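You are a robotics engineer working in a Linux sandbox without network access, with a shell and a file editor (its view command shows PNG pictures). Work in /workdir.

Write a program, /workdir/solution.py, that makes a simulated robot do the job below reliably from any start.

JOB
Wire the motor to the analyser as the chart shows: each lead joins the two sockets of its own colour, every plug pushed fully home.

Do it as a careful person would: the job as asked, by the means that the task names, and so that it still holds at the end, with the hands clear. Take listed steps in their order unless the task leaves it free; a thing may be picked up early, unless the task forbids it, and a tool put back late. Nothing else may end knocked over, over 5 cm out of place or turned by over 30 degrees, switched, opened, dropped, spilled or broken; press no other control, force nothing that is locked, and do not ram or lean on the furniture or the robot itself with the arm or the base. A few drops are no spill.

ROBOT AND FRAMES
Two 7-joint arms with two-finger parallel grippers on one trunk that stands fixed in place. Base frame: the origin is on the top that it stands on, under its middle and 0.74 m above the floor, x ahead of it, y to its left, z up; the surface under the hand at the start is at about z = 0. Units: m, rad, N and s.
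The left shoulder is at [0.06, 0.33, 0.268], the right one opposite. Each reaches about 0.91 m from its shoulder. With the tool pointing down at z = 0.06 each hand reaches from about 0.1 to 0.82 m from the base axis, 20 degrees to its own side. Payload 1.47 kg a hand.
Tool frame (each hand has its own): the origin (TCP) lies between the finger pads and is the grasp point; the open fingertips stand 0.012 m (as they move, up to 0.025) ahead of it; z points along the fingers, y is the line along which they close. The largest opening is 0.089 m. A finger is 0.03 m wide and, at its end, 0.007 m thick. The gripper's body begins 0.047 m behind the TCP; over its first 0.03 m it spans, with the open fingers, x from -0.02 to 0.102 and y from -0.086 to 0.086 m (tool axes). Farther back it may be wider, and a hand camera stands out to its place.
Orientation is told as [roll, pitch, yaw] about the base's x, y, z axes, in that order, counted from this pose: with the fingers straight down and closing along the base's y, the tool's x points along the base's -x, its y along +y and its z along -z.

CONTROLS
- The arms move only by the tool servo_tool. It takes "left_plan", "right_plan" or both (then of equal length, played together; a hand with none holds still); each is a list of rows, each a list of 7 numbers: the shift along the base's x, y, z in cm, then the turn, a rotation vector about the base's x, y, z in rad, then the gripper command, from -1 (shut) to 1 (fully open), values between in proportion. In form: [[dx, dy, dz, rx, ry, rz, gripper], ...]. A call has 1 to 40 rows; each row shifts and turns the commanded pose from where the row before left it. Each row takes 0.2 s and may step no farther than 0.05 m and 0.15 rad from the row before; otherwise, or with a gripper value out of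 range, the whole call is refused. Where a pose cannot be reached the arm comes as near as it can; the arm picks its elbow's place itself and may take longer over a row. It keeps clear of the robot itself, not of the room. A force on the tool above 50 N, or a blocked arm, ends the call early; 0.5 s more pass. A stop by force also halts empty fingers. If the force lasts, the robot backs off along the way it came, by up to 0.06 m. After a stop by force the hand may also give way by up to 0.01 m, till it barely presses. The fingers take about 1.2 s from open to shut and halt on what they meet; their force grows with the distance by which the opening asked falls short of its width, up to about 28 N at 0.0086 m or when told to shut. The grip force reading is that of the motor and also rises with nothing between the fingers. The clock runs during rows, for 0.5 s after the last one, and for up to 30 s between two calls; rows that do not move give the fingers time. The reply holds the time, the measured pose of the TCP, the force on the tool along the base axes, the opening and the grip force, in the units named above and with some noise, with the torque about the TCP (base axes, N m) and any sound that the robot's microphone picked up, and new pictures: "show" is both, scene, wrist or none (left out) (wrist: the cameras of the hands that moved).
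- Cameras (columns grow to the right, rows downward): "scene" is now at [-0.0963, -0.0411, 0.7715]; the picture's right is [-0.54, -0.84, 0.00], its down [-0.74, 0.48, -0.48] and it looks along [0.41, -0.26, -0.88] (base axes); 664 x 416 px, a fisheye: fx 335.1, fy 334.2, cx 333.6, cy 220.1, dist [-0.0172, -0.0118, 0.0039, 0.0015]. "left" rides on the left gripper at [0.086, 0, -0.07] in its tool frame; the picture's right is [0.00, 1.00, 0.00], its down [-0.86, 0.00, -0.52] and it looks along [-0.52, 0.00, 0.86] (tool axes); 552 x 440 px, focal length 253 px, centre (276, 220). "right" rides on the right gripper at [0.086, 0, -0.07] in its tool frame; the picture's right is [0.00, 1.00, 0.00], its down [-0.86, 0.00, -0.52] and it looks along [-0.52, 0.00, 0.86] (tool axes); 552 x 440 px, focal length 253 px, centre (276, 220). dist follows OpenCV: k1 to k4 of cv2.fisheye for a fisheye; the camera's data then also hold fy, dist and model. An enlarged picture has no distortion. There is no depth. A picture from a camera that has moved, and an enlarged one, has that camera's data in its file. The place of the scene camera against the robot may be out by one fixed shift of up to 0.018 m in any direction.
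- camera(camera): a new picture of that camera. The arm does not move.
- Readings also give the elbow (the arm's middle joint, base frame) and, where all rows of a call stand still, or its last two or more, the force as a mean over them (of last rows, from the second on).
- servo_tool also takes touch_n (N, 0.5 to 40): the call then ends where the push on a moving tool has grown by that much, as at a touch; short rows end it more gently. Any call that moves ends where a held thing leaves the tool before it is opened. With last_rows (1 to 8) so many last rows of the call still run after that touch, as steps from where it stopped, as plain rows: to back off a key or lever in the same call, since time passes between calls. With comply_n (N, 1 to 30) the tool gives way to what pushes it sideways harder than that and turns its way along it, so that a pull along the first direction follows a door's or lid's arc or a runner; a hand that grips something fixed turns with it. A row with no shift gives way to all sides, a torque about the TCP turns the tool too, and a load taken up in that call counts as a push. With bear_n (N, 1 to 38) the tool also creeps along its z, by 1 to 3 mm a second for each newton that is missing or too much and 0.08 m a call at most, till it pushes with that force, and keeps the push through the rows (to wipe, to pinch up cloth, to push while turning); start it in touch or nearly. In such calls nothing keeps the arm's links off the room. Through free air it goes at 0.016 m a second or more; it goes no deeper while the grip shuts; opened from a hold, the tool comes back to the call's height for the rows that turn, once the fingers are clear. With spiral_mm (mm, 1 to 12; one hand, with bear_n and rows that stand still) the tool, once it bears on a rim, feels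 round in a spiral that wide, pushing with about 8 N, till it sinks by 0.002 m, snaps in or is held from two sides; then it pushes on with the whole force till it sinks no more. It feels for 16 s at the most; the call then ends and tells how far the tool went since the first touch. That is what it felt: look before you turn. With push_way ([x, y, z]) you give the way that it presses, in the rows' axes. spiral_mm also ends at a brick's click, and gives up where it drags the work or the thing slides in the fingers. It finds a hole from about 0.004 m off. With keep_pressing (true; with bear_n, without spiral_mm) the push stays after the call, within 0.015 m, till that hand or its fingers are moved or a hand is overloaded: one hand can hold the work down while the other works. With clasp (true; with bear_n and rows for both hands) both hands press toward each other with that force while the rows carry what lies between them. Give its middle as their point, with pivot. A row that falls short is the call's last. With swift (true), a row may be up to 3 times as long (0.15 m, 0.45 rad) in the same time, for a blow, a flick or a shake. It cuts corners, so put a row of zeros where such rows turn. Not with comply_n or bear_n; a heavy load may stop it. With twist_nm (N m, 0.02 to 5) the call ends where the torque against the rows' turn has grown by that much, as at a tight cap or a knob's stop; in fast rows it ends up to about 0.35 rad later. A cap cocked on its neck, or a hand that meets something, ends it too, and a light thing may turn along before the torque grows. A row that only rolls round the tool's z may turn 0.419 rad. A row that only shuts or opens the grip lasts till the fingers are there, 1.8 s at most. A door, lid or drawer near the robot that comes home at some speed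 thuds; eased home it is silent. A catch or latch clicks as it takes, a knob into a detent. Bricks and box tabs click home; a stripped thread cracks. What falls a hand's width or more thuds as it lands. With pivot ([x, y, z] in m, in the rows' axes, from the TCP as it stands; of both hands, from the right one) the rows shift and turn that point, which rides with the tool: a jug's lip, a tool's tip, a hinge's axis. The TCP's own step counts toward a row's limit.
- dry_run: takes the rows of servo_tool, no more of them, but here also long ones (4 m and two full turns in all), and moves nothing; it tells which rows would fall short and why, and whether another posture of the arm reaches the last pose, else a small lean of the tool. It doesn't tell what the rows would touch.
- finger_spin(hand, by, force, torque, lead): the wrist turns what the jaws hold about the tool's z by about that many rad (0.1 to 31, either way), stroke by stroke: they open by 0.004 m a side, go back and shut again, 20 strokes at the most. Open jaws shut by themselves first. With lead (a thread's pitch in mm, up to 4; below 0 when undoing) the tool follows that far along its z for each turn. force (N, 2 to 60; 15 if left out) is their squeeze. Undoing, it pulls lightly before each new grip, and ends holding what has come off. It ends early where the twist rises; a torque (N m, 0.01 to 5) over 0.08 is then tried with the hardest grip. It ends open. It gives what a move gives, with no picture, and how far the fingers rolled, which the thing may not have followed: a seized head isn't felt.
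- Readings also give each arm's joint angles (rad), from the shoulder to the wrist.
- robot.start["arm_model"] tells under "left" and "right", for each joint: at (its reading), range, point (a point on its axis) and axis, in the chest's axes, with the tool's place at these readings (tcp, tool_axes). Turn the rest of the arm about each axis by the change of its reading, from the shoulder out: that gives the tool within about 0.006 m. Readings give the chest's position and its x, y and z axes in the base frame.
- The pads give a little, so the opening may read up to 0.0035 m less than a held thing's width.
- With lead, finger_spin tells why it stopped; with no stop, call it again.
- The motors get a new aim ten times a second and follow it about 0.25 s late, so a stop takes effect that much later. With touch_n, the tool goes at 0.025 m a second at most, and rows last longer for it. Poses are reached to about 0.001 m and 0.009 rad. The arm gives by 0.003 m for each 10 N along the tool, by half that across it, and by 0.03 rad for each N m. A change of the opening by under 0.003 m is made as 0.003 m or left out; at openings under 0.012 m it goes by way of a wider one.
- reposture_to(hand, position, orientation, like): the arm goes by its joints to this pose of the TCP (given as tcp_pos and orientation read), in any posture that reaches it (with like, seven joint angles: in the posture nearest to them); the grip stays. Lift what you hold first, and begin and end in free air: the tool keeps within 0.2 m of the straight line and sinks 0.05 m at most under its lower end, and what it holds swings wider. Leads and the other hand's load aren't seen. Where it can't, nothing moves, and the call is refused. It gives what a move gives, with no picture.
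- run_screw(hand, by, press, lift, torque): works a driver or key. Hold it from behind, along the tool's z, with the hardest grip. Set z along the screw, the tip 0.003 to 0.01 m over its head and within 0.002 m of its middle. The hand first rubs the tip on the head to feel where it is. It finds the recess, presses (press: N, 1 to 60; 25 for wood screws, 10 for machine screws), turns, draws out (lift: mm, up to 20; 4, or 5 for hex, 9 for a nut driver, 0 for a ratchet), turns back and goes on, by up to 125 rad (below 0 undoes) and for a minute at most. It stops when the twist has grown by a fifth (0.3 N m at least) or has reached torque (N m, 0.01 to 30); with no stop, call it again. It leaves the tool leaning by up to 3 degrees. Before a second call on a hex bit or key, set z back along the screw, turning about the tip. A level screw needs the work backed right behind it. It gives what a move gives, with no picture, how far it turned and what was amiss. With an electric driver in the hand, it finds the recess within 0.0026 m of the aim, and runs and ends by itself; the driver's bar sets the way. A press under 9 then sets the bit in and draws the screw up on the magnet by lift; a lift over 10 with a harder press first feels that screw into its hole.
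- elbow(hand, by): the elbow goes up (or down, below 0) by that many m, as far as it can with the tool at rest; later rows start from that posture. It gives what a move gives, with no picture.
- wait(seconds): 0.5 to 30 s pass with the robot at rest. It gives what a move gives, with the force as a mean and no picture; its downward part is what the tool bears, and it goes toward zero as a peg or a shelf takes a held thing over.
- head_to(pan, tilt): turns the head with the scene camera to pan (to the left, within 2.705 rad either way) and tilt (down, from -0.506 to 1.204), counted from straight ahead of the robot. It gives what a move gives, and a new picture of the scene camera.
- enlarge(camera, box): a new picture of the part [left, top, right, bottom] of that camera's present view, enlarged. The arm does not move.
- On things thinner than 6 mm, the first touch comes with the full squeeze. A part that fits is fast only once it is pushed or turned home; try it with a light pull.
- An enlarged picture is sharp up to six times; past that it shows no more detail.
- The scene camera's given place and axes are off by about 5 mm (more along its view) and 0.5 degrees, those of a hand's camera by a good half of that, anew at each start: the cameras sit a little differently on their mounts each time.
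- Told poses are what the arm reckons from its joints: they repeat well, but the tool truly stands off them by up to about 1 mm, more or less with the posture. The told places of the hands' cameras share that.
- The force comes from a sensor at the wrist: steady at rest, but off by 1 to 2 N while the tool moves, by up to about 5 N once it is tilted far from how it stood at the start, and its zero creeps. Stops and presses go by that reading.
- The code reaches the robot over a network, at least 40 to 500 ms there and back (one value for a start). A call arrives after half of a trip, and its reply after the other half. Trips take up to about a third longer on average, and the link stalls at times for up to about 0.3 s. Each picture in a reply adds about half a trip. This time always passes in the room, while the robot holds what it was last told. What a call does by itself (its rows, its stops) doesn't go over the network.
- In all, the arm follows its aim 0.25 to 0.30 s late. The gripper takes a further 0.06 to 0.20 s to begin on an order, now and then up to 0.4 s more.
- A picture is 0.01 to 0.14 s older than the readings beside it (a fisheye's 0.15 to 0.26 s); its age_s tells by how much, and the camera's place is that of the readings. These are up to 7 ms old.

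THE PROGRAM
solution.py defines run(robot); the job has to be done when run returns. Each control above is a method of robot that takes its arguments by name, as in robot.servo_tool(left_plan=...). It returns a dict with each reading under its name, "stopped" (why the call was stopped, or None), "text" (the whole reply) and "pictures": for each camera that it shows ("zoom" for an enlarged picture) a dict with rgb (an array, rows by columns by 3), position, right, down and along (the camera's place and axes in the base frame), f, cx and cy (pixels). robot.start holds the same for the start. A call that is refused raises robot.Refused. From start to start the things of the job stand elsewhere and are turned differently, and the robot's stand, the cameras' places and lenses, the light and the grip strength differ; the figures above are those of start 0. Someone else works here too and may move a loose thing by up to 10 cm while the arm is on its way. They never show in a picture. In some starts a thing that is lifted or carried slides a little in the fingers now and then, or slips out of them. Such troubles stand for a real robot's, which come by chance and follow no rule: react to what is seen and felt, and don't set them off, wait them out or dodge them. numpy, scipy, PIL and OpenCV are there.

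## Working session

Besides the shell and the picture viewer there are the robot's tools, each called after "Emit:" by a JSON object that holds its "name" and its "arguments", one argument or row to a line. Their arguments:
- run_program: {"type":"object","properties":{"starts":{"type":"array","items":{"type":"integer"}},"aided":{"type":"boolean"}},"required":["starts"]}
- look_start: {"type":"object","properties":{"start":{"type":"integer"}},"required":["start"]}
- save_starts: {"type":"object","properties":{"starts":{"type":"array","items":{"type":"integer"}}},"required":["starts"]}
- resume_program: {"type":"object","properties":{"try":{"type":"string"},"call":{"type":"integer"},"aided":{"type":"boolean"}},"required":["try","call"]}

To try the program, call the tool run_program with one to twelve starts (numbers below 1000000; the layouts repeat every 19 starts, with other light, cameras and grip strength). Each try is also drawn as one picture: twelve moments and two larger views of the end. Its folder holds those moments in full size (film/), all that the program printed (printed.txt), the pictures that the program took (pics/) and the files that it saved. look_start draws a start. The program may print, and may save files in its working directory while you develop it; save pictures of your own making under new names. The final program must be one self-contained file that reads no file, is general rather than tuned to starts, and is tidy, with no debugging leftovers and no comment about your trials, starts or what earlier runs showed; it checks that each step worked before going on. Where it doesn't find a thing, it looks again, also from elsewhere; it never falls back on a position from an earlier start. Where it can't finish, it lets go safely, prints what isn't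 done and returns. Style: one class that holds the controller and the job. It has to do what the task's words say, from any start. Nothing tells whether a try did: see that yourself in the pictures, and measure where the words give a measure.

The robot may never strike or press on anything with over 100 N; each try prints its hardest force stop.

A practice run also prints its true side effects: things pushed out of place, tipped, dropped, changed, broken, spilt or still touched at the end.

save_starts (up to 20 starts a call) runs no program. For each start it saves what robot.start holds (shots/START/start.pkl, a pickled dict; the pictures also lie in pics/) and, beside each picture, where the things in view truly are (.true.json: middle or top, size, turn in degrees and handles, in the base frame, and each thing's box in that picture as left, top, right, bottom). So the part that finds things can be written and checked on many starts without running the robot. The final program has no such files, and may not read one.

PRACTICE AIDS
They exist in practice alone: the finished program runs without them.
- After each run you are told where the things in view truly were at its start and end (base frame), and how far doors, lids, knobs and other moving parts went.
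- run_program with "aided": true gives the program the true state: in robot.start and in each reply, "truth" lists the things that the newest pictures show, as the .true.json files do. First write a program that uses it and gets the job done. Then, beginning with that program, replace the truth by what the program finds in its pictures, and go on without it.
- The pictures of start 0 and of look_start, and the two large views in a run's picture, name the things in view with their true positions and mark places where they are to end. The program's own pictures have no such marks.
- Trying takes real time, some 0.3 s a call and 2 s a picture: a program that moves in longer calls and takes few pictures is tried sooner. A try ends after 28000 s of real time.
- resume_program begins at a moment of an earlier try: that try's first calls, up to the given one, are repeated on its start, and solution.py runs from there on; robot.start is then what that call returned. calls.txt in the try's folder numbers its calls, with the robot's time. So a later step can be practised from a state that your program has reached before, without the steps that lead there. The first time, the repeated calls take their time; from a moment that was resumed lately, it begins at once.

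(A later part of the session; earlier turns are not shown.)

```bash
cd /workdir/dev; cat parts/50_find.py parts/55_plan.py parts/60_handle.py parts/70_job.py
```

```text
    # ------------------------------------------------------------------ finding plugs

    def paint_map(self, view, lead):
        """A picture of the lead's paint, of pin metal and of thick spots of the paint, without what is known."""
        origin, axes = self.rig
        known = [box_corners(*b) for b in self.room[:len(POST_BOXES)] + self.room[-1:]]
        known += [origin + corners @ axes.T for corners, _ in rig_parts()]
        known += [box_corners(*box(*RIG_BOXES[-1], *self.rig))] + [box_corners(*b) for b in self.standing_plugs()]
        if view["camera"] in HANDS:
            known += [view["tcp"] + hull @ view["mount"].T for hull in finger_hulls(view["width"])]
        own = paint(view["image"], lead)
        metal = paint(view["image"], "silver" if lead == "black" else "gold") * (1 - own * (lead == "black"))
        for corners in known:
            if ((corners - view["position"]) @ view["axes"][:, 2] > 0.01).all():
                cv2.fillConvexPoly(own, cv2.convexHull(project(view, corners).clip(-2e4, 2e4).astype(np.int32)), 0)
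        pixel = max(view["position"][2], 0.1) / max(-view["axes"][2, 2], 0.7) / view["f"]
        near, wide = (cv2.GaussianBlur(own, (0, 0), blur / pixel) for blur in (0.0035, 0.012))
        return view, cv2.GaussianBlur(np.dstack([own, metal, near - 0.7 * wide]), (0, 0), 0.0005 / pixel)

    def guesses(self, views, lead, middle, half, heights):
        """Rough poses of loose plugs round a point, best first."""
        maps = [self.paint_map(view, lead) for view in views]
        plan = level_grid(middle * (1, 1, 0), half, 0.003)
        grid = np.stack([plan + z * UP for z in heights])
        thick = np.min([np.nan_to_num(sample(view, grid, colours)[..., 2]) for view, colours in maps], 0)
        cells = np.argwhere(thick > 0.3)
        spots, rank = grid[tuple(cells.T)], thick[tuple(cells.T)]
        tilts = (0, 0.33) if len(heights) == 1 else np.arange(-0.6, 1.3, 0.3)
        ways = np.array([(np.cos(yaw) * np.cos(tilt), np.sin(yaw) * np.cos(tilt), -np.sin(tilt))
                         for yaw in np.arange(0, 2 * np.pi, 0.17) for tilt in tilts])
        rng = np.random.default_rng(0)
        free = (1, 1, len(heights) > 1)
        found = []
        while len(spots) and len(found) < 16:
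            spot = spots[rank.argmax()]
            others = np.linalg.norm(spots - spot, axis=1) > 0.014
            spots, rank = spots[others], rank[others]
            first = ways[likeness(maps, lead, np.tile(spot, (len(ways), 1)), ways).argmax()]
            for way in (first, first * (-1, -1, 1)):
                place = spot
                for wobble in (1, 0.5, 0.25):
                    places = place + np.r_[[(0, 0, 0)], rng.normal(0, 0.004 * wobble, (150, 3))] * free
                    tried = unit(way + np.r_[[(0, 0, 0)], rng.normal(0, 0.25 * wobble, (150, 3))] * free)
                    score = likeness(maps, lead, places, tried)
                    place, way = places[score.argmax()], tried[score.argmax()]
                found.append((score.max(), (place + 0.012 * way, plug_axes(way))))
        return [pose for score, pose in sorted(found, key=lambda f: -f[0]) if score > 0.55]

    def measure(self, views, lead, pose, lying):
        """Fits a plug to the edges in views; older views may be off a little. Gives its pose and the share seen."""
        parts = plug_parts(lead)

        def place(x):
            p, R = nudged(pose, x)
            return (np.r_[p[:2], rest_height(parts, R) + x[6]] if lying else p), R

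        def arrange(x):
            p, R = place(x)
            return [(view, parts, (p + shift, R)) for view, shift in zip(views, np.r_[0, 0, 0, x[7:]].reshape(-1, 3))]

        spread = [0.01, 0.01, 0.01, 0.2, 0.2, 0.25 if lead == "black" else 0.1, 0.0003]
        for view in views[1:]:
            spread += [0.001 if view["camera"] in HANDS else 0.003] * 3
        x, shares = fit(arrange, spread)
        return place(x), shares

    def loose_plugs(self, views, lead, middle, half, most=2):
        """The loose plugs of a lead round a point as (share of the outline seen, pose), best first."""
        found = []
        searches = [(views[:1], [0.0065])] + [(views[:2], np.arange(0.007, 0.15, 0.004))] * (len(views) > 1)
        for used, heights in searches:
            for p, R in self.guesses(used, lead, middle, half, heights)[:2 * most + 2]:
                if any(share > 0.6 and np.linalg.norm(p - pose[0]) < 0.026 for share, pose in found):
                    continue
                for roll in (0, np.pi / 2) if lead == "black" else (0,):
                    pose, shares = self.measure(used, lead, (p, R @ about(2, roll)), len(used) == 1)
                    found.append((np.mean(shares), pose))
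                    if found[-1][0] > 0.6:
                        break
            if sum(share > 0.6 for share, _ in found) >= most:
                break
        distinct = []
        for share, (p, R) in sorted(found, key=lambda f: -f[0]):
            body = p - 0.012 * R[:, 2]
            if share > 0.3 and all(np.linalg.norm(body - q + 0.012 * S[:, 2]) > 0.011 for _, (q, S) in distinct):
                distinct.append((share, (p, R)))
        return distinct[:most]

    # ------------------------------------------------------------------ planning

    def finger_room(self, tool, opening, boxes):
        """Room between the fingers at a pose and the table or boxes."""
        local = np.vstack([(FINGER_BALLS[:, :3] + (0, opening / 2, 0)) * (1, side, 1) for side in (-1, 1)])
        centres = tool[0] + local @ tool[1].T
        return (np.minimum(box_gap(centres, boxes), centres[:, 2]) - np.tile(FINGER_BALLS[:, 3], 2)).min()

    def grip_for(self, lead, plug, slant):
        """How to hold a plug from behind with the fingers short of its shoulder: tool pose and opening, or None."""
        level = plug_axes(plug[1][:, 2])
        roll = heading(level.T @ plug[1][:, 0]) if lead == "black" else 0.0
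        quarters = np.round(roll / (np.pi / 2))
        axes = level @ about(2, np.clip(roll - quarters * np.pi / 2, -0.3, 0.3))
        width = 0.013 if lead != "black" else 0.012 if quarters % 2 else 0.017
        corners = PAD_CORNERS @ about(1, -slant).T
        back = corners[1, 2] + 0.0055 if slant < 1 else corners[:, 2].mean() + 0.013
        others = [box((-0.007, -0.0085, -0.03), (0.007, 0.0085, 0.006), *pose)
                  for poses in self.loose.values() for pose in poses if np.linalg.norm(pose[0] - plug[0]) > 0.012]
        for spare in (0.016, 0.008):
            for depth in np.arange(0.005 if slant < 1 else 0.002, -0.0016, -0.0005):
                tool = plug[0] + axes @ (-corners[:, 0].min() - depth, 0, -back), axes @ about(1, -slant)
                if self.finger_room(tool, width + spare, self.obstacles() + others) > 0.0008:
                    held = inverse(tool)[0] + tool[1].T @ plug[0], about(1, slant) @ about(2, quarters * np.pi / 2)
                    return SimpleNamespace(tool=tool, held=held, width=width, opening=width + spare)
        return None

    def approach(self, tool):
        """Poses that lead from a grip back to free air."""
        p, R = tool
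        near = p + 0.025 * UP - 0.015 * R[:, 2]
        far = near - 0.04 * R[:, 2]
        return [(near, R), (np.r_[far[:2], max(far[2], CORD_HEIGHT + 0.035)], R)]

    def seats(self, socket):
        """Poses that a plug may have in a socket, the one with the gripper behind the row first."""
        p, R = self.socket_pose(socket)
        swings = (0, np.pi) if socket[0] == "black" else (0, 0.3, -0.3, 0.6, -0.6)
        return [(p, R @ about(2, swing) @ np.diag([1, -1, -1])) for swing in swings]

    def carry_ways(self, tool, end, anchor, rise):
        """Ways that lift what the tool holds and bring it over an end pose without winding the cord round the hand."""
        (p0, R0), (p1, R1) = tool, end
        short = turn_between(R0, R1)
        turns = [short] + [short - 2 * np.pi * unit(short)] * bool(np.linalg.norm(short) > 2)
        line = (p1 - p0) * (1, 1, 0)
        aside = unit(np.cross(UP, line))
        middles = [(p0 + p1) / 2]
        if anchor is not None and 0 < (anchor - p0) @ line < line @ line:
            off = (p0 - anchor) @ aside
            middles = [anchor + aside * side * max(side * off, 0.05) for side in np.copysign(1, off) * np.array([1, -1])]
        top = max(p0[2], p1[2]) + rise
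        for middle in middles:
            for turn in turns:
                stops = (p0, 0), ((p0 + middle) / 2, 0.3), (middle, 0.65), (p1, 1)
                way = [(np.r_[p[:2], top], turned(turn * part) @ R0) for p, part in stops]
                way[0] = raised(tool, min(0.07, top - p0[2]))
                if anchor is not None:
                    winding = np.unwrap([wrapped(heading(anchor - p) - heading(-R[:, 0]))
                                         for p, R in [tool] + steps(way, 0.02, 0.3)])
                    if abs(winding[-1]) > 3.0:
                        continue
                yield way

    def onward(self, hand, postures, tool, grip, socket, anchor):
        """For postures that hold a plug, the most room on a way to the socket; and the best of those ways."""
        room, best = np.full(len(postures), -1.0), None
        for seat in self.seats(socket):
            end = joined(seat, inverse(grip.held))
            if self.finger_room(end, grip.width + 0.003, self.standing_plugs()) < -0.001:
                continue
            for way in self.carry_ways(tool, end, anchor, 0.09):
                spare = self.trace(hand, postures, [tool, *way, end, *self.approach(end)])[1]
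                if spare.max() > room.max() + 0.002:
                    room, best = spare, (way, seat)
                if room.max() > AMPLE:
                    return room, best
        return room, best

    def reaches(self, lead, plug, slants, hands):
        """Each way to grip a plug: slant, grip, hand, its postures at the grip and in free air, and their room."""
        for slant in slants:
            grip = self.grip_for(lead, plug, slant)
            for hand in hands if grip else ():
                postures = self.postures(hand, *grip.tool, step=0.12)
                postures = postures[self.clearance(hand, postures) > 0]
                starts, spare = self.trace(hand, postures, [grip.tool, *self.approach(grip.tool)])
                spare = np.minimum(spare, self.free_air(hand, starts))
                if (spare > 0).any():
                    yield slant, grip, hand, postures[spare > 0], starts[spare > 0], spare[spare > 0]

    def stages(self, lead, plug, anchor, fixed):
        """Poses on the free table in which a plug can be gripped from behind, the least strained first."""
        places = level_grid((0.28, 0.02, 0.0065), (0.3, 0.48), 0.03).reshape(-1, 3)
        round_it = places[:, None] + np.c_[0.028 * circle(12), np.zeros(12)] * np.array([1, 0.5] * 6)[:, None]
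        free = (box_gap(places, self.obstacles()) > 0.035) & (box_gap(places, [self.table]) < -0.04)
        if self.bench is not None:
            free &= np.min([paint(sample(self.bench, round_it), "green").min(1)], 0) > 0.3
        places, yaws = np.repeat(places[free], 16, 0), np.tile(np.arange(16) * np.pi / 8, free.sum())
        axes = about(2, yaws) @ plug_axes(np.array([1.0, 0, 0]))
        tool = self.grip_for(lead, (np.array([0.3, 0, 1.0]), plug_axes(np.array([1.0, 0, 0]))), SLANTS[0])
        hand = np.vstack([HAND_BALLS, [0, 0, -0.18, 0.06], [0, 0, -0.26, 0.08]])
        local = (hand[:, :3] - tool.held[0]) @ tool.held[1]
        balls = places[:, None] + local @ np.swapaxes(axes, 1, 2)
        room = (box_gap(balls, self.obstacles()) - hand[:, 3]).min(1)
        to_anchor = (anchor - places + 0.06 * axes[:, :, 2]) * (1, 1, 0)
        bend = np.arccos(np.clip(-(unit(to_anchor) * axes[:, :, 2]).sum(1), -1, 1))
        span = np.linalg.norm(to_anchor, axis=1)
        strain = np.linalg.norm(places - plug[0], axis=1) + 0.04 * np.abs(wrapped(yaws - heading(plug[1][:, 2])))
        strain += (0.08 * bend + np.abs(span - 0.16)) * fixed - 2 * np.minimum(room, 0.04)
        good = np.flatnonzero((room > 0.015) & ((span < 0.21) | (not fixed)))
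        chosen = []
        for k in good[np.argsort(strain[good])]:
            if all(np.linalg.norm(places[k] - places[j]) + 0.1 * abs(wrapped(yaws[k] - yaws[j])) > 0.07 for j in chosen):
                chosen.append(k)
                yield places[k], axes[k]

    def plan(self, lead, plug, socket, anchor, hands, fixed):
        """How to fetch a plug for a socket: straight from behind, or from above and by way of a better place."""
        best = None

        def offer(room, **choice):
            nonlocal best
            k = self.easiest(hand, starts, 3 * room).argmax()
            if room[k] > (best.room + 0.002 if best else 0):
                best = SimpleNamespace(hand=hand, slant=slant, start=starts[k], room=room[k], **choice)
            return best and best.room > AMPLE

        for slant, grip, hand, postures, starts, spare in self.reaches(lead, plug, SLANTS, hands):
            if offer(np.minimum(spare, self.onward(hand, postures, grip.tool, grip, socket, anchor)[0]), stage=None):
                return best
        options = list(self.reaches(lead, plug, STEEP, hands))[:3]
        for stage, _ in zip(self.stages(lead, plug, anchor, fixed), range(25)):
            second = self.grip_for(lead, stage, SLANTS[0])
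            for slant, grip, hand, postures, starts, spare in options if second else ():
                down = joined(stage, inverse(grip.held))
                for way in self.carry_ways(grip.tool, down, None, 0.07):
                    ends, room = self.trace(hand, postures, [grip.tool, *way, down, second.tool])
                    room = np.minimum(room, spare)
                    if room.max() > 0:
                        room[room > 0] = np.minimum(room[room > 0], self.onward(
                            hand, ends[room > 0], second.tool, second, socket, anchor)[0])
                        if offer(room, stage=stage):
                            return best
        return best

    # ------------------------------------------------------------------ handling a plug

    def spot(self, hand, lead, guess, overview):
        """Finds a plug again from free air, with the hand's camera and the overview that showed it."""
        views = [self.zoom(hand, guess[0], 0.2), overview]
        pose, shares = self.measure(views, lead, guess, False)
        if shares[0] < 0.5 or min(shares) < 0.3:
            found = self.loose_plugs(views, lead, guess[0], (0.1, 0.1))
            if not found:
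                raise RuntimeError("the %s plug is not where it was seen" % lead)
            pose = min(found, key=lambda f: np.linalg.norm(f[1][0] - guess[0]))[1]
        if pose[0][2] - rest_height(plug_parts(lead), pose[1]) < 0.005:
            pose = self.measure(views, lead, pose, True)[0]
        return pose

    def track(self, hand, lead, guess):
        """Follows a plug from close by."""
        view = self.zoom(hand, guess[0] - 0.01 * guess[1][:, 2], 0.11)
        lying = guess[0][2] - rest_height(plug_parts(lead), guess[1]) < 0.005
        pose, (share,) = self.measure([view], lead, guess, lying)
        if share < 0.5:
            for other, rough in self.loose_plugs([view], lead, guess[0], (0.04, 0.04)):
                if other > share + 0.05 and np.linalg.norm(rough[0] - guess[0]) < 0.03:
                    pose, share = rough, other
        if share < 0.25:
            raise RuntimeError("the %s plug is lost from sight" % lead)
        return pose

    def settle(self, hand, lead, plug, slant):
        """Sets the open fingers beside a plug, following it if it gives way, and shuts them. Gives the grip."""
        for attempt in range(4):
            plug = self.track(hand, lead, plug)
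            p, R = self.pose(hand)
            skew = wrapped(heading(R[:, 1]) - heading(plug_axes(plug[1][:, 2])[:, 1]))
            between = abs((plug[0] - p) @ R[:, 2]) < 0.04 and (plug[0] - p) @ R[:, 0] > -0.02
            if between and abs(skew) < 0.45:
                pivot = plug[0] - 0.018 * plug[1][:, 2]
                plug = pivot + about(2, skew) @ (plug[0] - pivot), about(2, skew) @ plug[1]
            grip = self.grip_for(lead, plug, slant)
            if grip is None:
                raise RuntimeError("no room for the fingers at the %s plug" % lead)
            miss = (grip.tool[0] - p) @ plug[1]
            if (np.abs(miss) < (0.0015, 0.003, 0.0012)).all() and np.linalg.norm(turn_between(R, grip.tool[1])) < 0.12:
                break
            if attempt == 3:
                raise RuntimeError("the fingers do not get beside the %s plug" % lead)
            self.glide(hand, raised(grip.tool, 0.003), grip.tool, pace=0.003, touch=7)
        self.set_opening(hand, 0.0)
        if not 0.0105 < self.width(hand) < (0.0185 if lead == "black" else 0.0148):
            raise RuntimeError("the fingers have not shut on the %s plug" % lead)
        place = joined(inverse(self.pose(hand)), plug)
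        roll = np.pi / 2 if lead == "black" and self.width(hand) < 0.0145 else 0.0
        grip.width, grip.held = self.width(hand), (place[0] * (1, 0, 1), about(1, pitch_of(place[1])) @ about(2, roll))
        return grip

    def look_in_hand(self, hand, lead, grip, view):
        """Measures anew how far the held plug has slid and swung between the pads."""
        parts, tool = plug_parts(lead), self.pose(hand)
        pivot = grip.held[0] - 0.018 * grip.held[1][:, 2]
        free = about(1, pitch_of(grip.held[1]))

        def held(x):
            turn = about(1, x[3])
            return pivot + free @ x[:3] + turn @ (grip.held[0] - pivot), turn @ grip.held[1]

        x, shares = fit(lambda x: [(view, some, joined(tool, held(x))) for some in (parts, parts[2:])],
                        [0.0005, 0.0015, 0.003, 0.03])
        if max(shares) < 0.2:
            raise RuntimeError("the %s plug is not seen in the fingers" % lead)
        grip.held = held(x)

    def carry(self, hand, way):
        self.trail = [self.pose(hand), *way]
        if self.glide(hand, *way, pace=0.02, touch=12):
            raise RuntimeError("the lead is caught")

    def restage(self, hand, lead, grip, stage):
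        """Lays the held plug down and, with the fingers still round it, turns to hold it from behind."""
        tool, down = self.pose(hand), joined(stage, inverse(grip.held))
        ways = [[*way, raised(down, 0.012)] for way in self.carry_ways(tool, down, None, 0.07)]
        last = self.grip_for(lead, stage, SLANTS[0]).tool
        self.carry(hand, max(ways, key=lambda way: self.trace(hand, self.joints(hand), [tool, *way, last])[1][0]))
        self.glide(hand, down, pace=0.002, touch=4)
        self.set_opening(hand, grip.width + 0.008)
        self.glide(hand, *(raised(self.grip_for(lead, stage, slant).tool, 0.002)
                           for slant in np.linspace(pitch_of(grip.held[1]), SLANTS[0], 6)), pace=0.012)
        return self.settle(hand, lead, stage, SLANTS[0])

    def look_at_socket(self, hand, grip, socket, rig, reaches=NEAR):
        """Sees the held plug and its socket in one picture. Gives the rig's pose and the line of sight."""
        view = self.zoom(hand, self.socket_pose(socket, rig)[0] + 0.02 * UP, 0.12)
        self.look_in_hand(hand, socket[0], grip, view)
        marks = rig_parts(), [socket_mark(self.sockets[socket], socket[0])]

        def moved(x):
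            return nudged(rig, np.r_[x[:3], 0, 0, x[3]])

        x, (_, share) = fit(lambda x: [(view, some, moved(x)) for some in marks], [0.005, 0.005, 0.002, 0.02], reaches)
        if share < 0.2:
            raise RuntimeError("the %s socket of the %s is not seen" % socket)
        return moved(x), self.socket_pose(socket, moved(x))[0] - view["position"]

    def enter(self, hand, grip, socket, seat):
        """Feels for the height of the face, aims the pin by sight and sets it into its hole."""
        pin, rig = PIN[socket[0]], self.rig
        place = joined(inverse(rig), seat)

        def tool_at(gap, across=0.0):
            return joined(joined(rig, (place[0] + (across, 0, pin + gap), place[1])), inverse(grip.held))

        def tip(tool):
            return joined(tool, grip.held)[0] + pin * joined(tool, grip.held)[1][:, 2]

        if self.glide(hand, tool_at(0.016), pace=0.005, touch=8):
            raise RuntimeError("something lies over the %s socket of the %s" % socket)
        rig, sight = self.look_at_socket(hand, grip, socket, rig, ROUGH)
        self.glide(hand, tool_at(0.012, -0.01), pace=0.003)
        if not self.glide(hand, tool_at(0.005, -0.01), tool_at(-0.007, -0.01), pace=0.0007, touch=4):
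            raise RuntimeError("the pin does not meet the rig")
        touching = self.pose(hand)
        rig = rig[0] + sight * (tip(touching)[2] - FACE - rig[0][2]) / sight[2], rig[1]
        for across in (0, 0.0015, -0.0015, 0.003, -0.003):
            self.shift(hand, 0.006 * UP, pace=0.003)
            for _ in range(3):
                self.glide(hand, tool_at(0.008, across), tool_at(0.003, across), pace=0.002)
                rig, sight = self.look_at_socket(hand, grip, socket, rig)
                rig = rig[0] + sight * (tip(touching)[2] - FACE - rig[0][2]) / sight[2], rig[1]
                if np.linalg.norm((tip(self.pose(hand)) - tip(tool_at(0, across)))[:2]) < 0.0004:
                    break
            idle = self.force(hand)
            self.shift(hand, -(pin + 0.003) * UP, pace=0.0007, touch=7)
            self.press(hand, idle, 10)
            if (tip(touching) - tip(self.pose(hand)))[2] > 0.45 * pin:
                return idle
        raise RuntimeError("the %s plug does not find its socket" % socket[0])

    def press(self, hand, idle, most):
        """Pushes down, giving way sideways, till a plug snaps in or the push reaches `most`; then eases off."""
        self.snapped = False
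        for _ in range(20):
            load = self.force(hand) - idle
            if self.snapped or load[2] > most:
                break
            self.play(hand, [np.r_[np.clip(load[:2] / SIDE_STIFFNESS, -0.0005, 0.0005), -0.0012, 0, 0, 0], STILL, STILL])
        self.play(hand, [np.r_[0, 0, max(self.force(hand)[2] - idle[2], 0) / STIFFNESS, 0, 0, 0], STILL, STILL])
        return self.snapped

    def push_home(self, hand, grip, socket, seat, idle):
        """Lets the entered plug right itself, grips it farther from the face and pushes till it snaps in."""
        for deeper, higher in ((0.009, 0.005), (0.004, 0.004), (0, 0.002)):
            self.set_opening(hand, grip.width + 0.006)
            self.shift(hand, higher * UP - deeper * unit(self.pose(hand)[1][:, 0] * (1, 1, 0)), pace=0.004)
            self.set_opening(hand, 0.0)
            if abs(self.width(hand) - grip.width) > 0.002:
                break
            if self.press(hand, idle, 30):
                self.set_opening(hand, grip.width + 0.006)
                return
        self.set_opening(hand, grip.width + 0.006)
        raise RuntimeError("the %s plug does not go home" % socket[0])

    def withdraw(self, hand):
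        """Takes the empty hand back up to free air."""
        p, R = tool = self.pose(hand)
        if self.free_air(hand, self.joints(hand)) < 0:
            ways = [self.approach(tool), [raised(tool, max(CORD_HEIGHT + 0.04 - p[2], 0.03))]]
            self.glide(hand, *max(ways, key=lambda way: min(self.trace(hand, self.joints(hand), [tool, *way])[1][0], 0)))

    # ------------------------------------------------------------------ the job

    def take_stock(self):
        """Checks the rig's place and finds the loose plugs. Gives the views that show them."""
        views = self.overview()
        self.bench = self.see("scene")
        rig, share = self.fit_rig(views, self.rig)
        if share < 0.3:
            rig, share = self.fit_rig(views, self.find_rig(self.bench), ROUGH)
        if np.linalg.norm(rig[0] - self.rig[0]) > 0.003:
            self.rig = rig[0] * (1, 1, 0), about(2, heading(rig[1][:, 0]))
        self.loose, self.shown_by = {}, {}
        for lead in LEADS:
            wanted = 2 - sum(socket[0] == lead for socket in self.plugged)
            found = [(share, pose, view) for view in views if wanted
                     for share, pose in self.loose_plugs([view], lead, np.array([0.25, 0, 0]), (0.32, 0.52), wanted)]
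            self.loose[lead], self.shown_by[lead] = [], []
            for share, pose, view in sorted(found, key=lambda f: -f[0]):
                if len(self.loose[lead]) < wanted and all(np.linalg.norm(pose[0] - p) > 0.015 for p, _ in self.loose[lead]):
                    self.loose[lead].append(pose)
                    self.shown_by[lead].append(view)

    def wire(self, lead):
        """Puts one more plug of a lead into its socket."""
        self.take_stock()
        plugs = self.loose[lead]
        if not plugs:
            raise RuntimeError("no loose %s plug is seen" % lead)
        sides = [((p - self.rig[0]) @ self.rig[1])[1] for p, _ in plugs]
        k = int(np.argmin(np.abs(sides)))
        done = [socket for socket in self.plugged if socket[0] == lead]
        if done:
            socket, anchor = (lead, "motor" if done[0][1] == "analyser" else "analyser"), self.socket_pose(done[0])[0]
        else:
            socket = lead, "motor" if np.mean(sides) > 0 else "analyser"
            anchor = plugs[1 - k][0] if len(plugs) > 1 else plugs[k][0] - 0.1 * plugs[k][1][:, 2]
        plug, hands = plugs[k], HANDS[::1 if plugs[k][0][1] > 0 else -1]
        for attempt in range(3):
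            plan = self.plan(lead, plug, socket, anchor, hands, bool(done))
            if plan is None:
                raise RuntimeError("the %s plug cannot be reached" % lead)
            hand = plan.hand
            self.park(HANDS[hand == "left"])
            self.travel(hand, plan.start)
            guess, plug = plug, self.spot(hand, lead, plug, self.shown_by[lead][k])
            plugs[k] = plug
            if np.linalg.norm(plug[0] - guess[0]) < 0.012 and plug[1][:, 2] @ guess[1][:, 2] > 0.98:
                break
        grip = self.grip_for(lead, plug, plan.slant)
        if grip is None:
            raise RuntimeError("no room for the fingers at the %s plug" % lead)
        self.set_opening(hand, grip.opening)
        near, far = self.approach(grip.tool)
        self.glide(hand, far, near)
        grip = self.settle(hand, lead, plug, plan.slant)
        if plan.stage:
            grip = self.restage(hand, lead, grip, plan.stage)
        room, best = self.onward(hand, self.joints(hand)[None], self.pose(hand), grip, socket, anchor)
        if room[0] < -0.004:
            raise RuntimeError("no way to the socket")
        self.carry(hand, best[0])
        idle = self.enter(hand, grip, socket, best[1])
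        self.trail = None
        self.push_home(hand, grip, socket, best[1], idle)
        self.plugged.append(socket)
        self.withdraw(hand)

    def recover(self):
        """Lays a held plug back where it was taken, and takes the hands up."""
        for hand in HANDS:
            if self.opening[hand] == 0:
                if self.trail and self.width(hand) > 0.01:
                    passed = np.argmin([np.linalg.norm(p - self.pose(hand)[0]) for p, _ in self.trail])
                    back = [*self.trail[passed:0:-1], raised(self.trail[0], 0.01)]
                    if not self.glide(hand, *back, pace=0.02, touch=12):
                        self.glide(hand, self.trail[0], pace=0.002, touch=4)
                self.set_opening(hand, self.width(hand) + 0.01)
            self.withdraw(hand)
        self.trail = None

    def run(self):
        self.survey()
        for lead in LEADS:
            failures = 0
            while sum(socket[0] == lead for socket in self.plugged) < 2 and failures < 2:
                try:
                    self.wire(lead)
                except RuntimeError as problem:
                    print(problem)
                    failures += 1
                    self.recover()
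        for hand in HANDS:
            self.park(hand)


def run(robot):
    Wiring(robot).run()
```

```bash
cd /workdir/dev; cat devrun.py data.py; cat ../lg.sh ../build.sh ../show.py; cat ../tmp/t12.py; ls ../runs | tail -30
```

```text
"Wraps the job with logging; never part of the final program."
import sys,pickle,time,os,glob,traceback,json
import job
from job import *
np.set_printoptions(precision=4,suppress=True,linewidth=200)
class Proxy:
    def __init__(s,r,n=0): s.r=r; s.n=n; s.start=r.start; s.Refused=r.Refused; s.truth=None; s.known={}
    def __getattr__(s,k):
        f=getattr(s.r,k)
        def g(**a):
            s.n+=1; o=f(**a)
            if o.get('truth'): s.truth=o['truth']
            if o.get('stopped') and 'as much as' not in o['stopped']: print('   #%d stop: %s'%(s.n,o['stopped'][:110]))
            h=[l for l in o['text'].split('\n') if 'heard' in l]
            if h: print('   #%d %s'%(s.n,h))
            return o
        return g
def ps(pose):
    p,R=pose; return '[%.4f %.4f %.4f] h%.0f t%.1f r%.0f'%(*p,np.degrees(heading(R[:,2])),np.degrees(-np.arcsin(R[2,2])),np.degrees(heading(plug_axes(R[:,2]).T@R[:,0])))
def hs(h): return '[%.1f %.1f %.1f] b%.1f'%(*(h[0]@h[1]*1000),np.degrees(np.arctan2(h[1][0,2],h[1][2,2])))
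class Dev(Wiring):
    def say(s,*a): print('#%d t%.0f'%(s.robot.n,s.now['t']),*a,flush=True)
    def true(s,lead,pose):
        T=[t for t in (s.robot.truth or []) if 'plug' in t['name'] and t['name'].startswith(lead.replace('black','sensor'))]
        if not T: return ''
        c=pose[0]-pose[1][:,2]*(0.0125 if lead=='black' else 0.01); t=min(T,key=lambda t:np.linalg.norm(c-t['centre']))
        return '| err %s true yaw%.0f tilt%.0f'%(((c-t['centre'])*1000).round(1),t['yaw']+90,90-t['tilt'])
    def as_view(s,camera,picture):
        v=super().as_view(camera,picture); v['n']=getattr(s.robot,'n',0)
        pickle.dump(dict({k:x for k,x in v.items() if k not in('image','rgb')},truth=s.robot.truth),open('v%04d.pkl'%v['n'],'wb')); return v
    def dump(s,tag):
        st={k:v for k,v in s.__dict__.items() if k not in('robot','now','bench','shown_by','last_view')}
        st['last_view']={k:dict(v,image=np.zeros(v['image'].shape,np.uint8),rgb=None) for k,v in s.last_view.items()}
        pickle.dump((st,{k:v for k,v in s.now.items() if k!='pictures'}),open('s%04d.pkl'%s.robot.n,'wb')); s.say('==',tag)
    def calibrate(s,h): super().calibrate(h); s.say('cal',h,s.mount_error[h],s.rig[0])
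    def wire(s,lead):
        s.now=s.robot.wait(seconds=0.5); s.dump(lead)
        if s.robot.n>=LIMIT[0] or len(s.plugged)>=LIMIT[1]: raise KeyboardInterrupt
        try: super().wire(lead)
        except RuntimeError as e:
            s.say('FAIL',e,[f.name+':%d'%f.lineno for f in traceback.extract_tb(e.__traceback__)][1:]); s.see('scene'); raise
    def take_stock(s,*a):
        t=time.process_time(); r=super().take_stock(*a); s.say('stock',{k:len(v) for k,v in s.loose.items()},'%.1fs'%(time.process_time()-t)); return r
    def plan(s,lead,plug,socket,*a):
        t=time.process_time(); r=super().plan(lead,plug,socket,*a)
        s.say('plan',socket,ps(plug),s.true(lead,plug),r and (r.hand,round(np.degrees(r.slant)),round(r.room*1000),r.stage and ps(r.stage)),'%.1fs'%(time.process_time()-t)); return r
    def measure(s,*a,**k): r=super().measure(*a,**k); s.sh=np.round(r[1],2); return r
    def spot(s,hand,lead,*a): r=super().spot(hand,lead,*a); s.say('spot',ps(r),s.sh,s.true(lead,r)); return r
    def track(s,hand,lead,*a): r=super().track(hand,lead,*a); s.say('track',ps(r),s.sh,s.true(lead,r)); return r
    def settle(s,hand,lead,*a): r=super().settle(hand,lead,*a); s.say('gripped w%.4f'%r.width,hs(r.held),s.pose(hand)[0]); return r
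    def carry(s,hand,way): r=super().carry(hand,way); s.see('scene'); s.say('carried w%.4f'%s.width(hand),s.force(hand)); return r
    def look_at_socket(s,hand,grip,socket,rig,*a):
        r=super().look_at_socket(hand,grip,socket,rig,*a); P=joined(s.pose(hand),grip.held); tip=P[0]+PIN[socket[0]]*P[1][:,2]
        s.say('look',hs(grip.held),s.true(socket[0],P)[1:],'rig',((r[0][0]-s.rig[0])*1000).round(1),'tip',((tip-s.socket_pose(socket,r[0])[0])@r[0][1]*1000).round(1),np.round(SH[-2]+SH[-1],2)); return r
    def press(s,hand,idle,most):
        s.plog=[]; r=super().press(hand,idle,most); z0=s.plog[0][0]
        s.say('  press',most,r,'z0 %.1f'%z0,' '.join('%.1f:%.0f,%.0f,%.0f'%(z-z0,*(f-idle)) for z,f in s.plog)); s.plog=None; return r
    plog=None
    def play(s,hand,rows,**o):
        r=super().play(hand,rows,**o)
        if s.plog is not None: s.plog.append((s.pose(hand)[0][2]*1000,s.force(hand)))
        if r and o.get('touch_n',0) in(4,7,8,12): s.say('  touch',o['touch_n'],s.pose(hand)[0],s.force(hand))
        return r
    def push_home(s,hand,grip,socket,seat,idle):
        s.look_at_socket(hand,SimpleNamespace(held=grip.held),socket,s.rig) if 0 else s.zoom(hand,seat[0]+0.02*UP,0.12)
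        s.say('entered',s.true(socket[0],seat)); r=super().push_home(hand,grip,socket,seat,idle); s.zoom(hand,seat[0]+0.02*UP,0.12); s.say('IN',socket,s.true(socket[0],seat)); return r
SH=[]
_fit=job.fit
def fit2(*a,**k): r=_fit(*a,**k); SH.append([float(x) for x in r[1]]); del SH[:-3]; return r
job.fit=fit2
LIMIT=[10**6,8]
def go(robot,resume=None,plugs=8):
    LIMIT[1]=plugs
    if resume:
        st,now=pickle.load(open(glob.glob('/workdir/runs/%s*/s%04d.pkl'%resume)[0],'rb'))
        w=Dev.__new__(Dev); w.__dict__.update(st); w.robot=Proxy(robot,resume[1]); w.now=now; w.survey=lambda:None; w.shown_by={}; w.bench=None
        w.dump=lambda tag,d=w.dump:(w.__dict__.pop('survey',0),w.__dict__.pop('dump',0),d(tag))
    else: w=Dev(Proxy(robot))
    try: w.run()
    except KeyboardInterrupt:
        for h in HANDS: w.park(h)
        w.overview()
    w.say('end',w.plugged)
import sys,pickle,json,time,types,glob,os; sys.path[:0]=['/workdir/dev','/workdir']
from job import *
import job
from mont import mont
np.set_printoptions(precision=4,suppress=True,linewidth=200)
def W(s=0): return Wiring(types.SimpleNamespace(start=pickle.load(open(f'/workdir/shots/{s%19}/start.pkl','rb'))))
def truth(s): return json.load(open(f'/workdir/shots/{s%19}/pics/000_scene.true.json'))['things']
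def load(f,cam='scene'):
    p=json.load(open(f[:-4]+'.json')); p={k:(np.array(v) if isinstance(v,list) else v) for k,v in p.items()}
    p['rgb']=cv2.imread(f)[...,::-1].copy()
    v=dict(p,camera=cam,axes=np.column_stack([p['right'],p['down'],p['along']]),image=np.float32(p['rgb'])/255,mount=np.eye(3))
    if cam!='scene':
        c,s=np.cos(0.5435),np.sin(0.5435)
        v['mount']=v['axes']@np.array([[0,1,0],[-c,0,-s],[-s,0,c]]); v['tcp']=v['position']-v['mount']@CAMERA_PLACE; v['width']=0.03
    return v
def thaw(v): return dict(v,image=np.float32(v['rgb'])/255)
def draw(view,items,scale=1,crop=None,reach=None):
    im=cv2.resize(view['rgb'][...,::-1],None,fx=scale,fy=scale,interpolation=cv2.INTER_CUBIC); allp=[]
    for parts,pose in items:
        pts,n,k=outline(view,parts,pose); uv=project(view,pts@pose[1].T+pose[0])*scale; allp.append(uv)
        for u in uv:
            if np.abs(u).max()<1e4: cv2.circle(im,(int(u[0]),int(u[1])),1,(255,0,255),-1)
        if reach:
            _,_,f,st,_=edges(view,parts,pose,reach)
            for u,a in zip(f*scale,st):
                if a>0.3: cv2.circle(im,(int(u[0]),int(u[1])),1,(255,255,0),-1)
    if crop:
        c=np.vstack(allp).mean(0); im=cv2.getRectSubPix(im,(crop,crop),(float(c[0]),float(c[1])))
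    return im
def why(w,hand,q,floor=0.0):
    "name of the tightest constraint for one posture"
    b=w.balls(hand,q); mv=BALL_LINK>=2; c=b[mv]; r=(BALL_RADIUS+BALL_MARGIN)[mv]; L=BALL_LINK[mv]; out={}
    names=['post']*3+['wall']*(len(w.room)-4)+['chart']+['rig']*3+['plug']*9
    for n,bx in zip(names,w.obstacles()):
        g=box_gap(c,[bx])-r; out['%s%d'%(n,L[g.argmin()])]=min(g.min(),out.get('%s%d'%(n,L[g.argmin()]),1))
    o=HANDS[hand=='left']; ob=w.balls(o,w.joints(o)); out['arm']=(np.linalg.norm(c[:,None]-ob,axis=-1)-BALL_RADIUS-0.02-r[:,None]).min()
    g=c[:,2]-r; out['table%d'%L[g.argmin()]]=g.min()
    i,j=SELF_PAIRS; out['self']=(np.linalg.norm(b[i]-b[j],axis=-1)-BALL_RADIUS[i]-BALL_RADIUS[j]-0.01).min()
    lo,hi=w.limits[hand].T; e=np.minimum(q-lo,hi-q); out['q%d'%(e.argmin()+1)]=0.15*(e.min()-0.04)
    k=min(out,key=out.get); return k,out[k]
def whyway(w,hand,q,poses):
    worst=(why(w,hand,q),0); S=steps(poses,0.035,0.2)
    for n,(p,R) in enumerate(S):
        a=w.follow(hand,q,p,R); c=why(w,hand,a); sm=0.2*(0.55-np.abs(a-q).max()); q=a
        if sm<c[1]: c=('jump',sm)
        if c[1]<worst[0][1]: worst=(c,(n+1)/len(S))
        if c[1]<-0.03: break
    return '%s:%.0f@%.1f'%(worst[0][0],worst[0][1]*1000,worst[1])
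def rundir(run): return sorted(glob.glob('/workdir/runs/%s*'%run))[0]
def picfile(run,n):
    d=rundir(run); calls=[int(l.split()[0]) for l in open(d+'/calls.txt') if l.split()[3] in('head_to','camera','enlarge')]
    fs=[f for f in sorted(glob.glob(d+'/pics/*.png'),key=lambda f:int(os.path.basename(f).split('_')[0])) if '/000_' not in f]
    return dict(zip(calls[::-1],fs[::-1]))[n]
def V(run,n):
    v=pickle.load(open('%s/v%04d.pkl'%(rundir(run),n),'rb')); v['rgb']=cv2.imread(picfile(run,n))[...,::-1].copy(); return thaw(v)
def S(run,n):
    st,now=pickle.load(open('%s/s%04d.pkl'%(rundir(run),n),'rb')); w=Wiring.__new__(Wiring); w.__dict__.update(st); w.now=now; w.bench=None; return w
#!/bin/sh
# lg.sh RUN [pattern]
f=$(ls -d runs/$1 runs/$1* 2>/dev/null | head -1)/printed.txt
grep -E "${2:-FAIL|IN |end|stop}" $f | sed -E 's/  +/ /g; s/true //; s/0\.([0-9]{3})[0-9]/.\1/g' | cut -c1-${3:-190}
#!/bin/sh
cat /workdir/dev/parts/*.py > /workdir/dev/job.py
import sys; sys.path.insert(0,'/workdir/dev')
from data import *
ims=[]
for n in sys.argv[4:]:
    run=sys.argv[1]
    if ':' in n: run,n=n.split(':')
    im=cv2.imread(picfile(run,int(n))); k=float(sys.argv[3]); im=cv2.resize(im,None,fx=k,fy=k,interpolation=cv2.INTER_AREA); cv2.putText(im,n,(3,14),0,0.5,(255,0,255),2); ims.append(im)
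mont(ims,'/workdir/tmp/m.png',int(sys.argv[2]),1)
exec(open('tmp/t5.py').read().split("if __name__")[0])
from collections import Counter
def P(p,h,t=0): return np.array(p),plug_axes(np.array([np.cos(h)*np.cos(t),np.sin(h)*np.cos(t),-np.sin(t)]))
def reason(w,lead,plug):
    out=[]
    for sl in STEEP:
        g=w.grip_for(lead,plug,sl)
        if not g: out.append('nogrip'); continue
        best=None
        for h in HANDS:
            Q=w.postures(h,*g.tool,step=0.12)
            if not len(Q): continue
            st,sp=w.trace(h,Q,[g.tool,*w.approach(g.tool)]); fa=w.free_air(h,st); m=np.minimum(sp,fa); k=m.argmax()
            if best is None or m[k]>best[0]: best=(m[k],h[0]+':'+(whyway(w,h,Q[k],[g.tool,*w.approach(g.tool)]) if sp[k]<=fa[k] else 'air%.0f'%(fa[k]*1000)))
        out.append(best[1] if best else 'noik')
    return out
def world(s):
    w=setup(s); w.bench=None; w.table=box((-0.1,-0.40,-1),(0.7,0.53,1)); return w
if __name__=='__main__':
  for s in map(int,sys.argv[1:]):
    w=world(s); out=[]
    for lead in LEADS:
        Ps=sorted(w.loose.get(lead,[]),key=lambda p:abs(p[0][1]-w.rig[0][1]))
        side=1 if Ps[0][0][1]>w.rig[0][1] else -1; B=('motor','analyser')[::side]; o=''
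        for k,plug in enumerate(Ps):
            t=time.time(); r=w.plan(lead,plug,(lead,B[0]),Ps[-1-k][0],HANDS[::side],False)
            o+=' %s%s%.0f'%(r.hand[0],'S' if r.stage else 'D',r.room*1000) if r else ' ---%s%s'%(plug[0][:2].round(2),reason(w,lead,plug))
        out.append(lead[:3]+o)
    print(s,' | '.join(out),flush=True)
002_start0
003_start0
004_start0
005_start0
006_start0
006_start19
007_start19
008_start19
009_start19
010_start19
011_start19
012_start19
013_start20
013_start21
013_start22
013_start23
014_start20
014_start21
014_start22
014_start26
015_start26
016_start13
017_start13
018_start13
019_start13
020_start13
021_start13
022_start0
022_start1
022_start13
```

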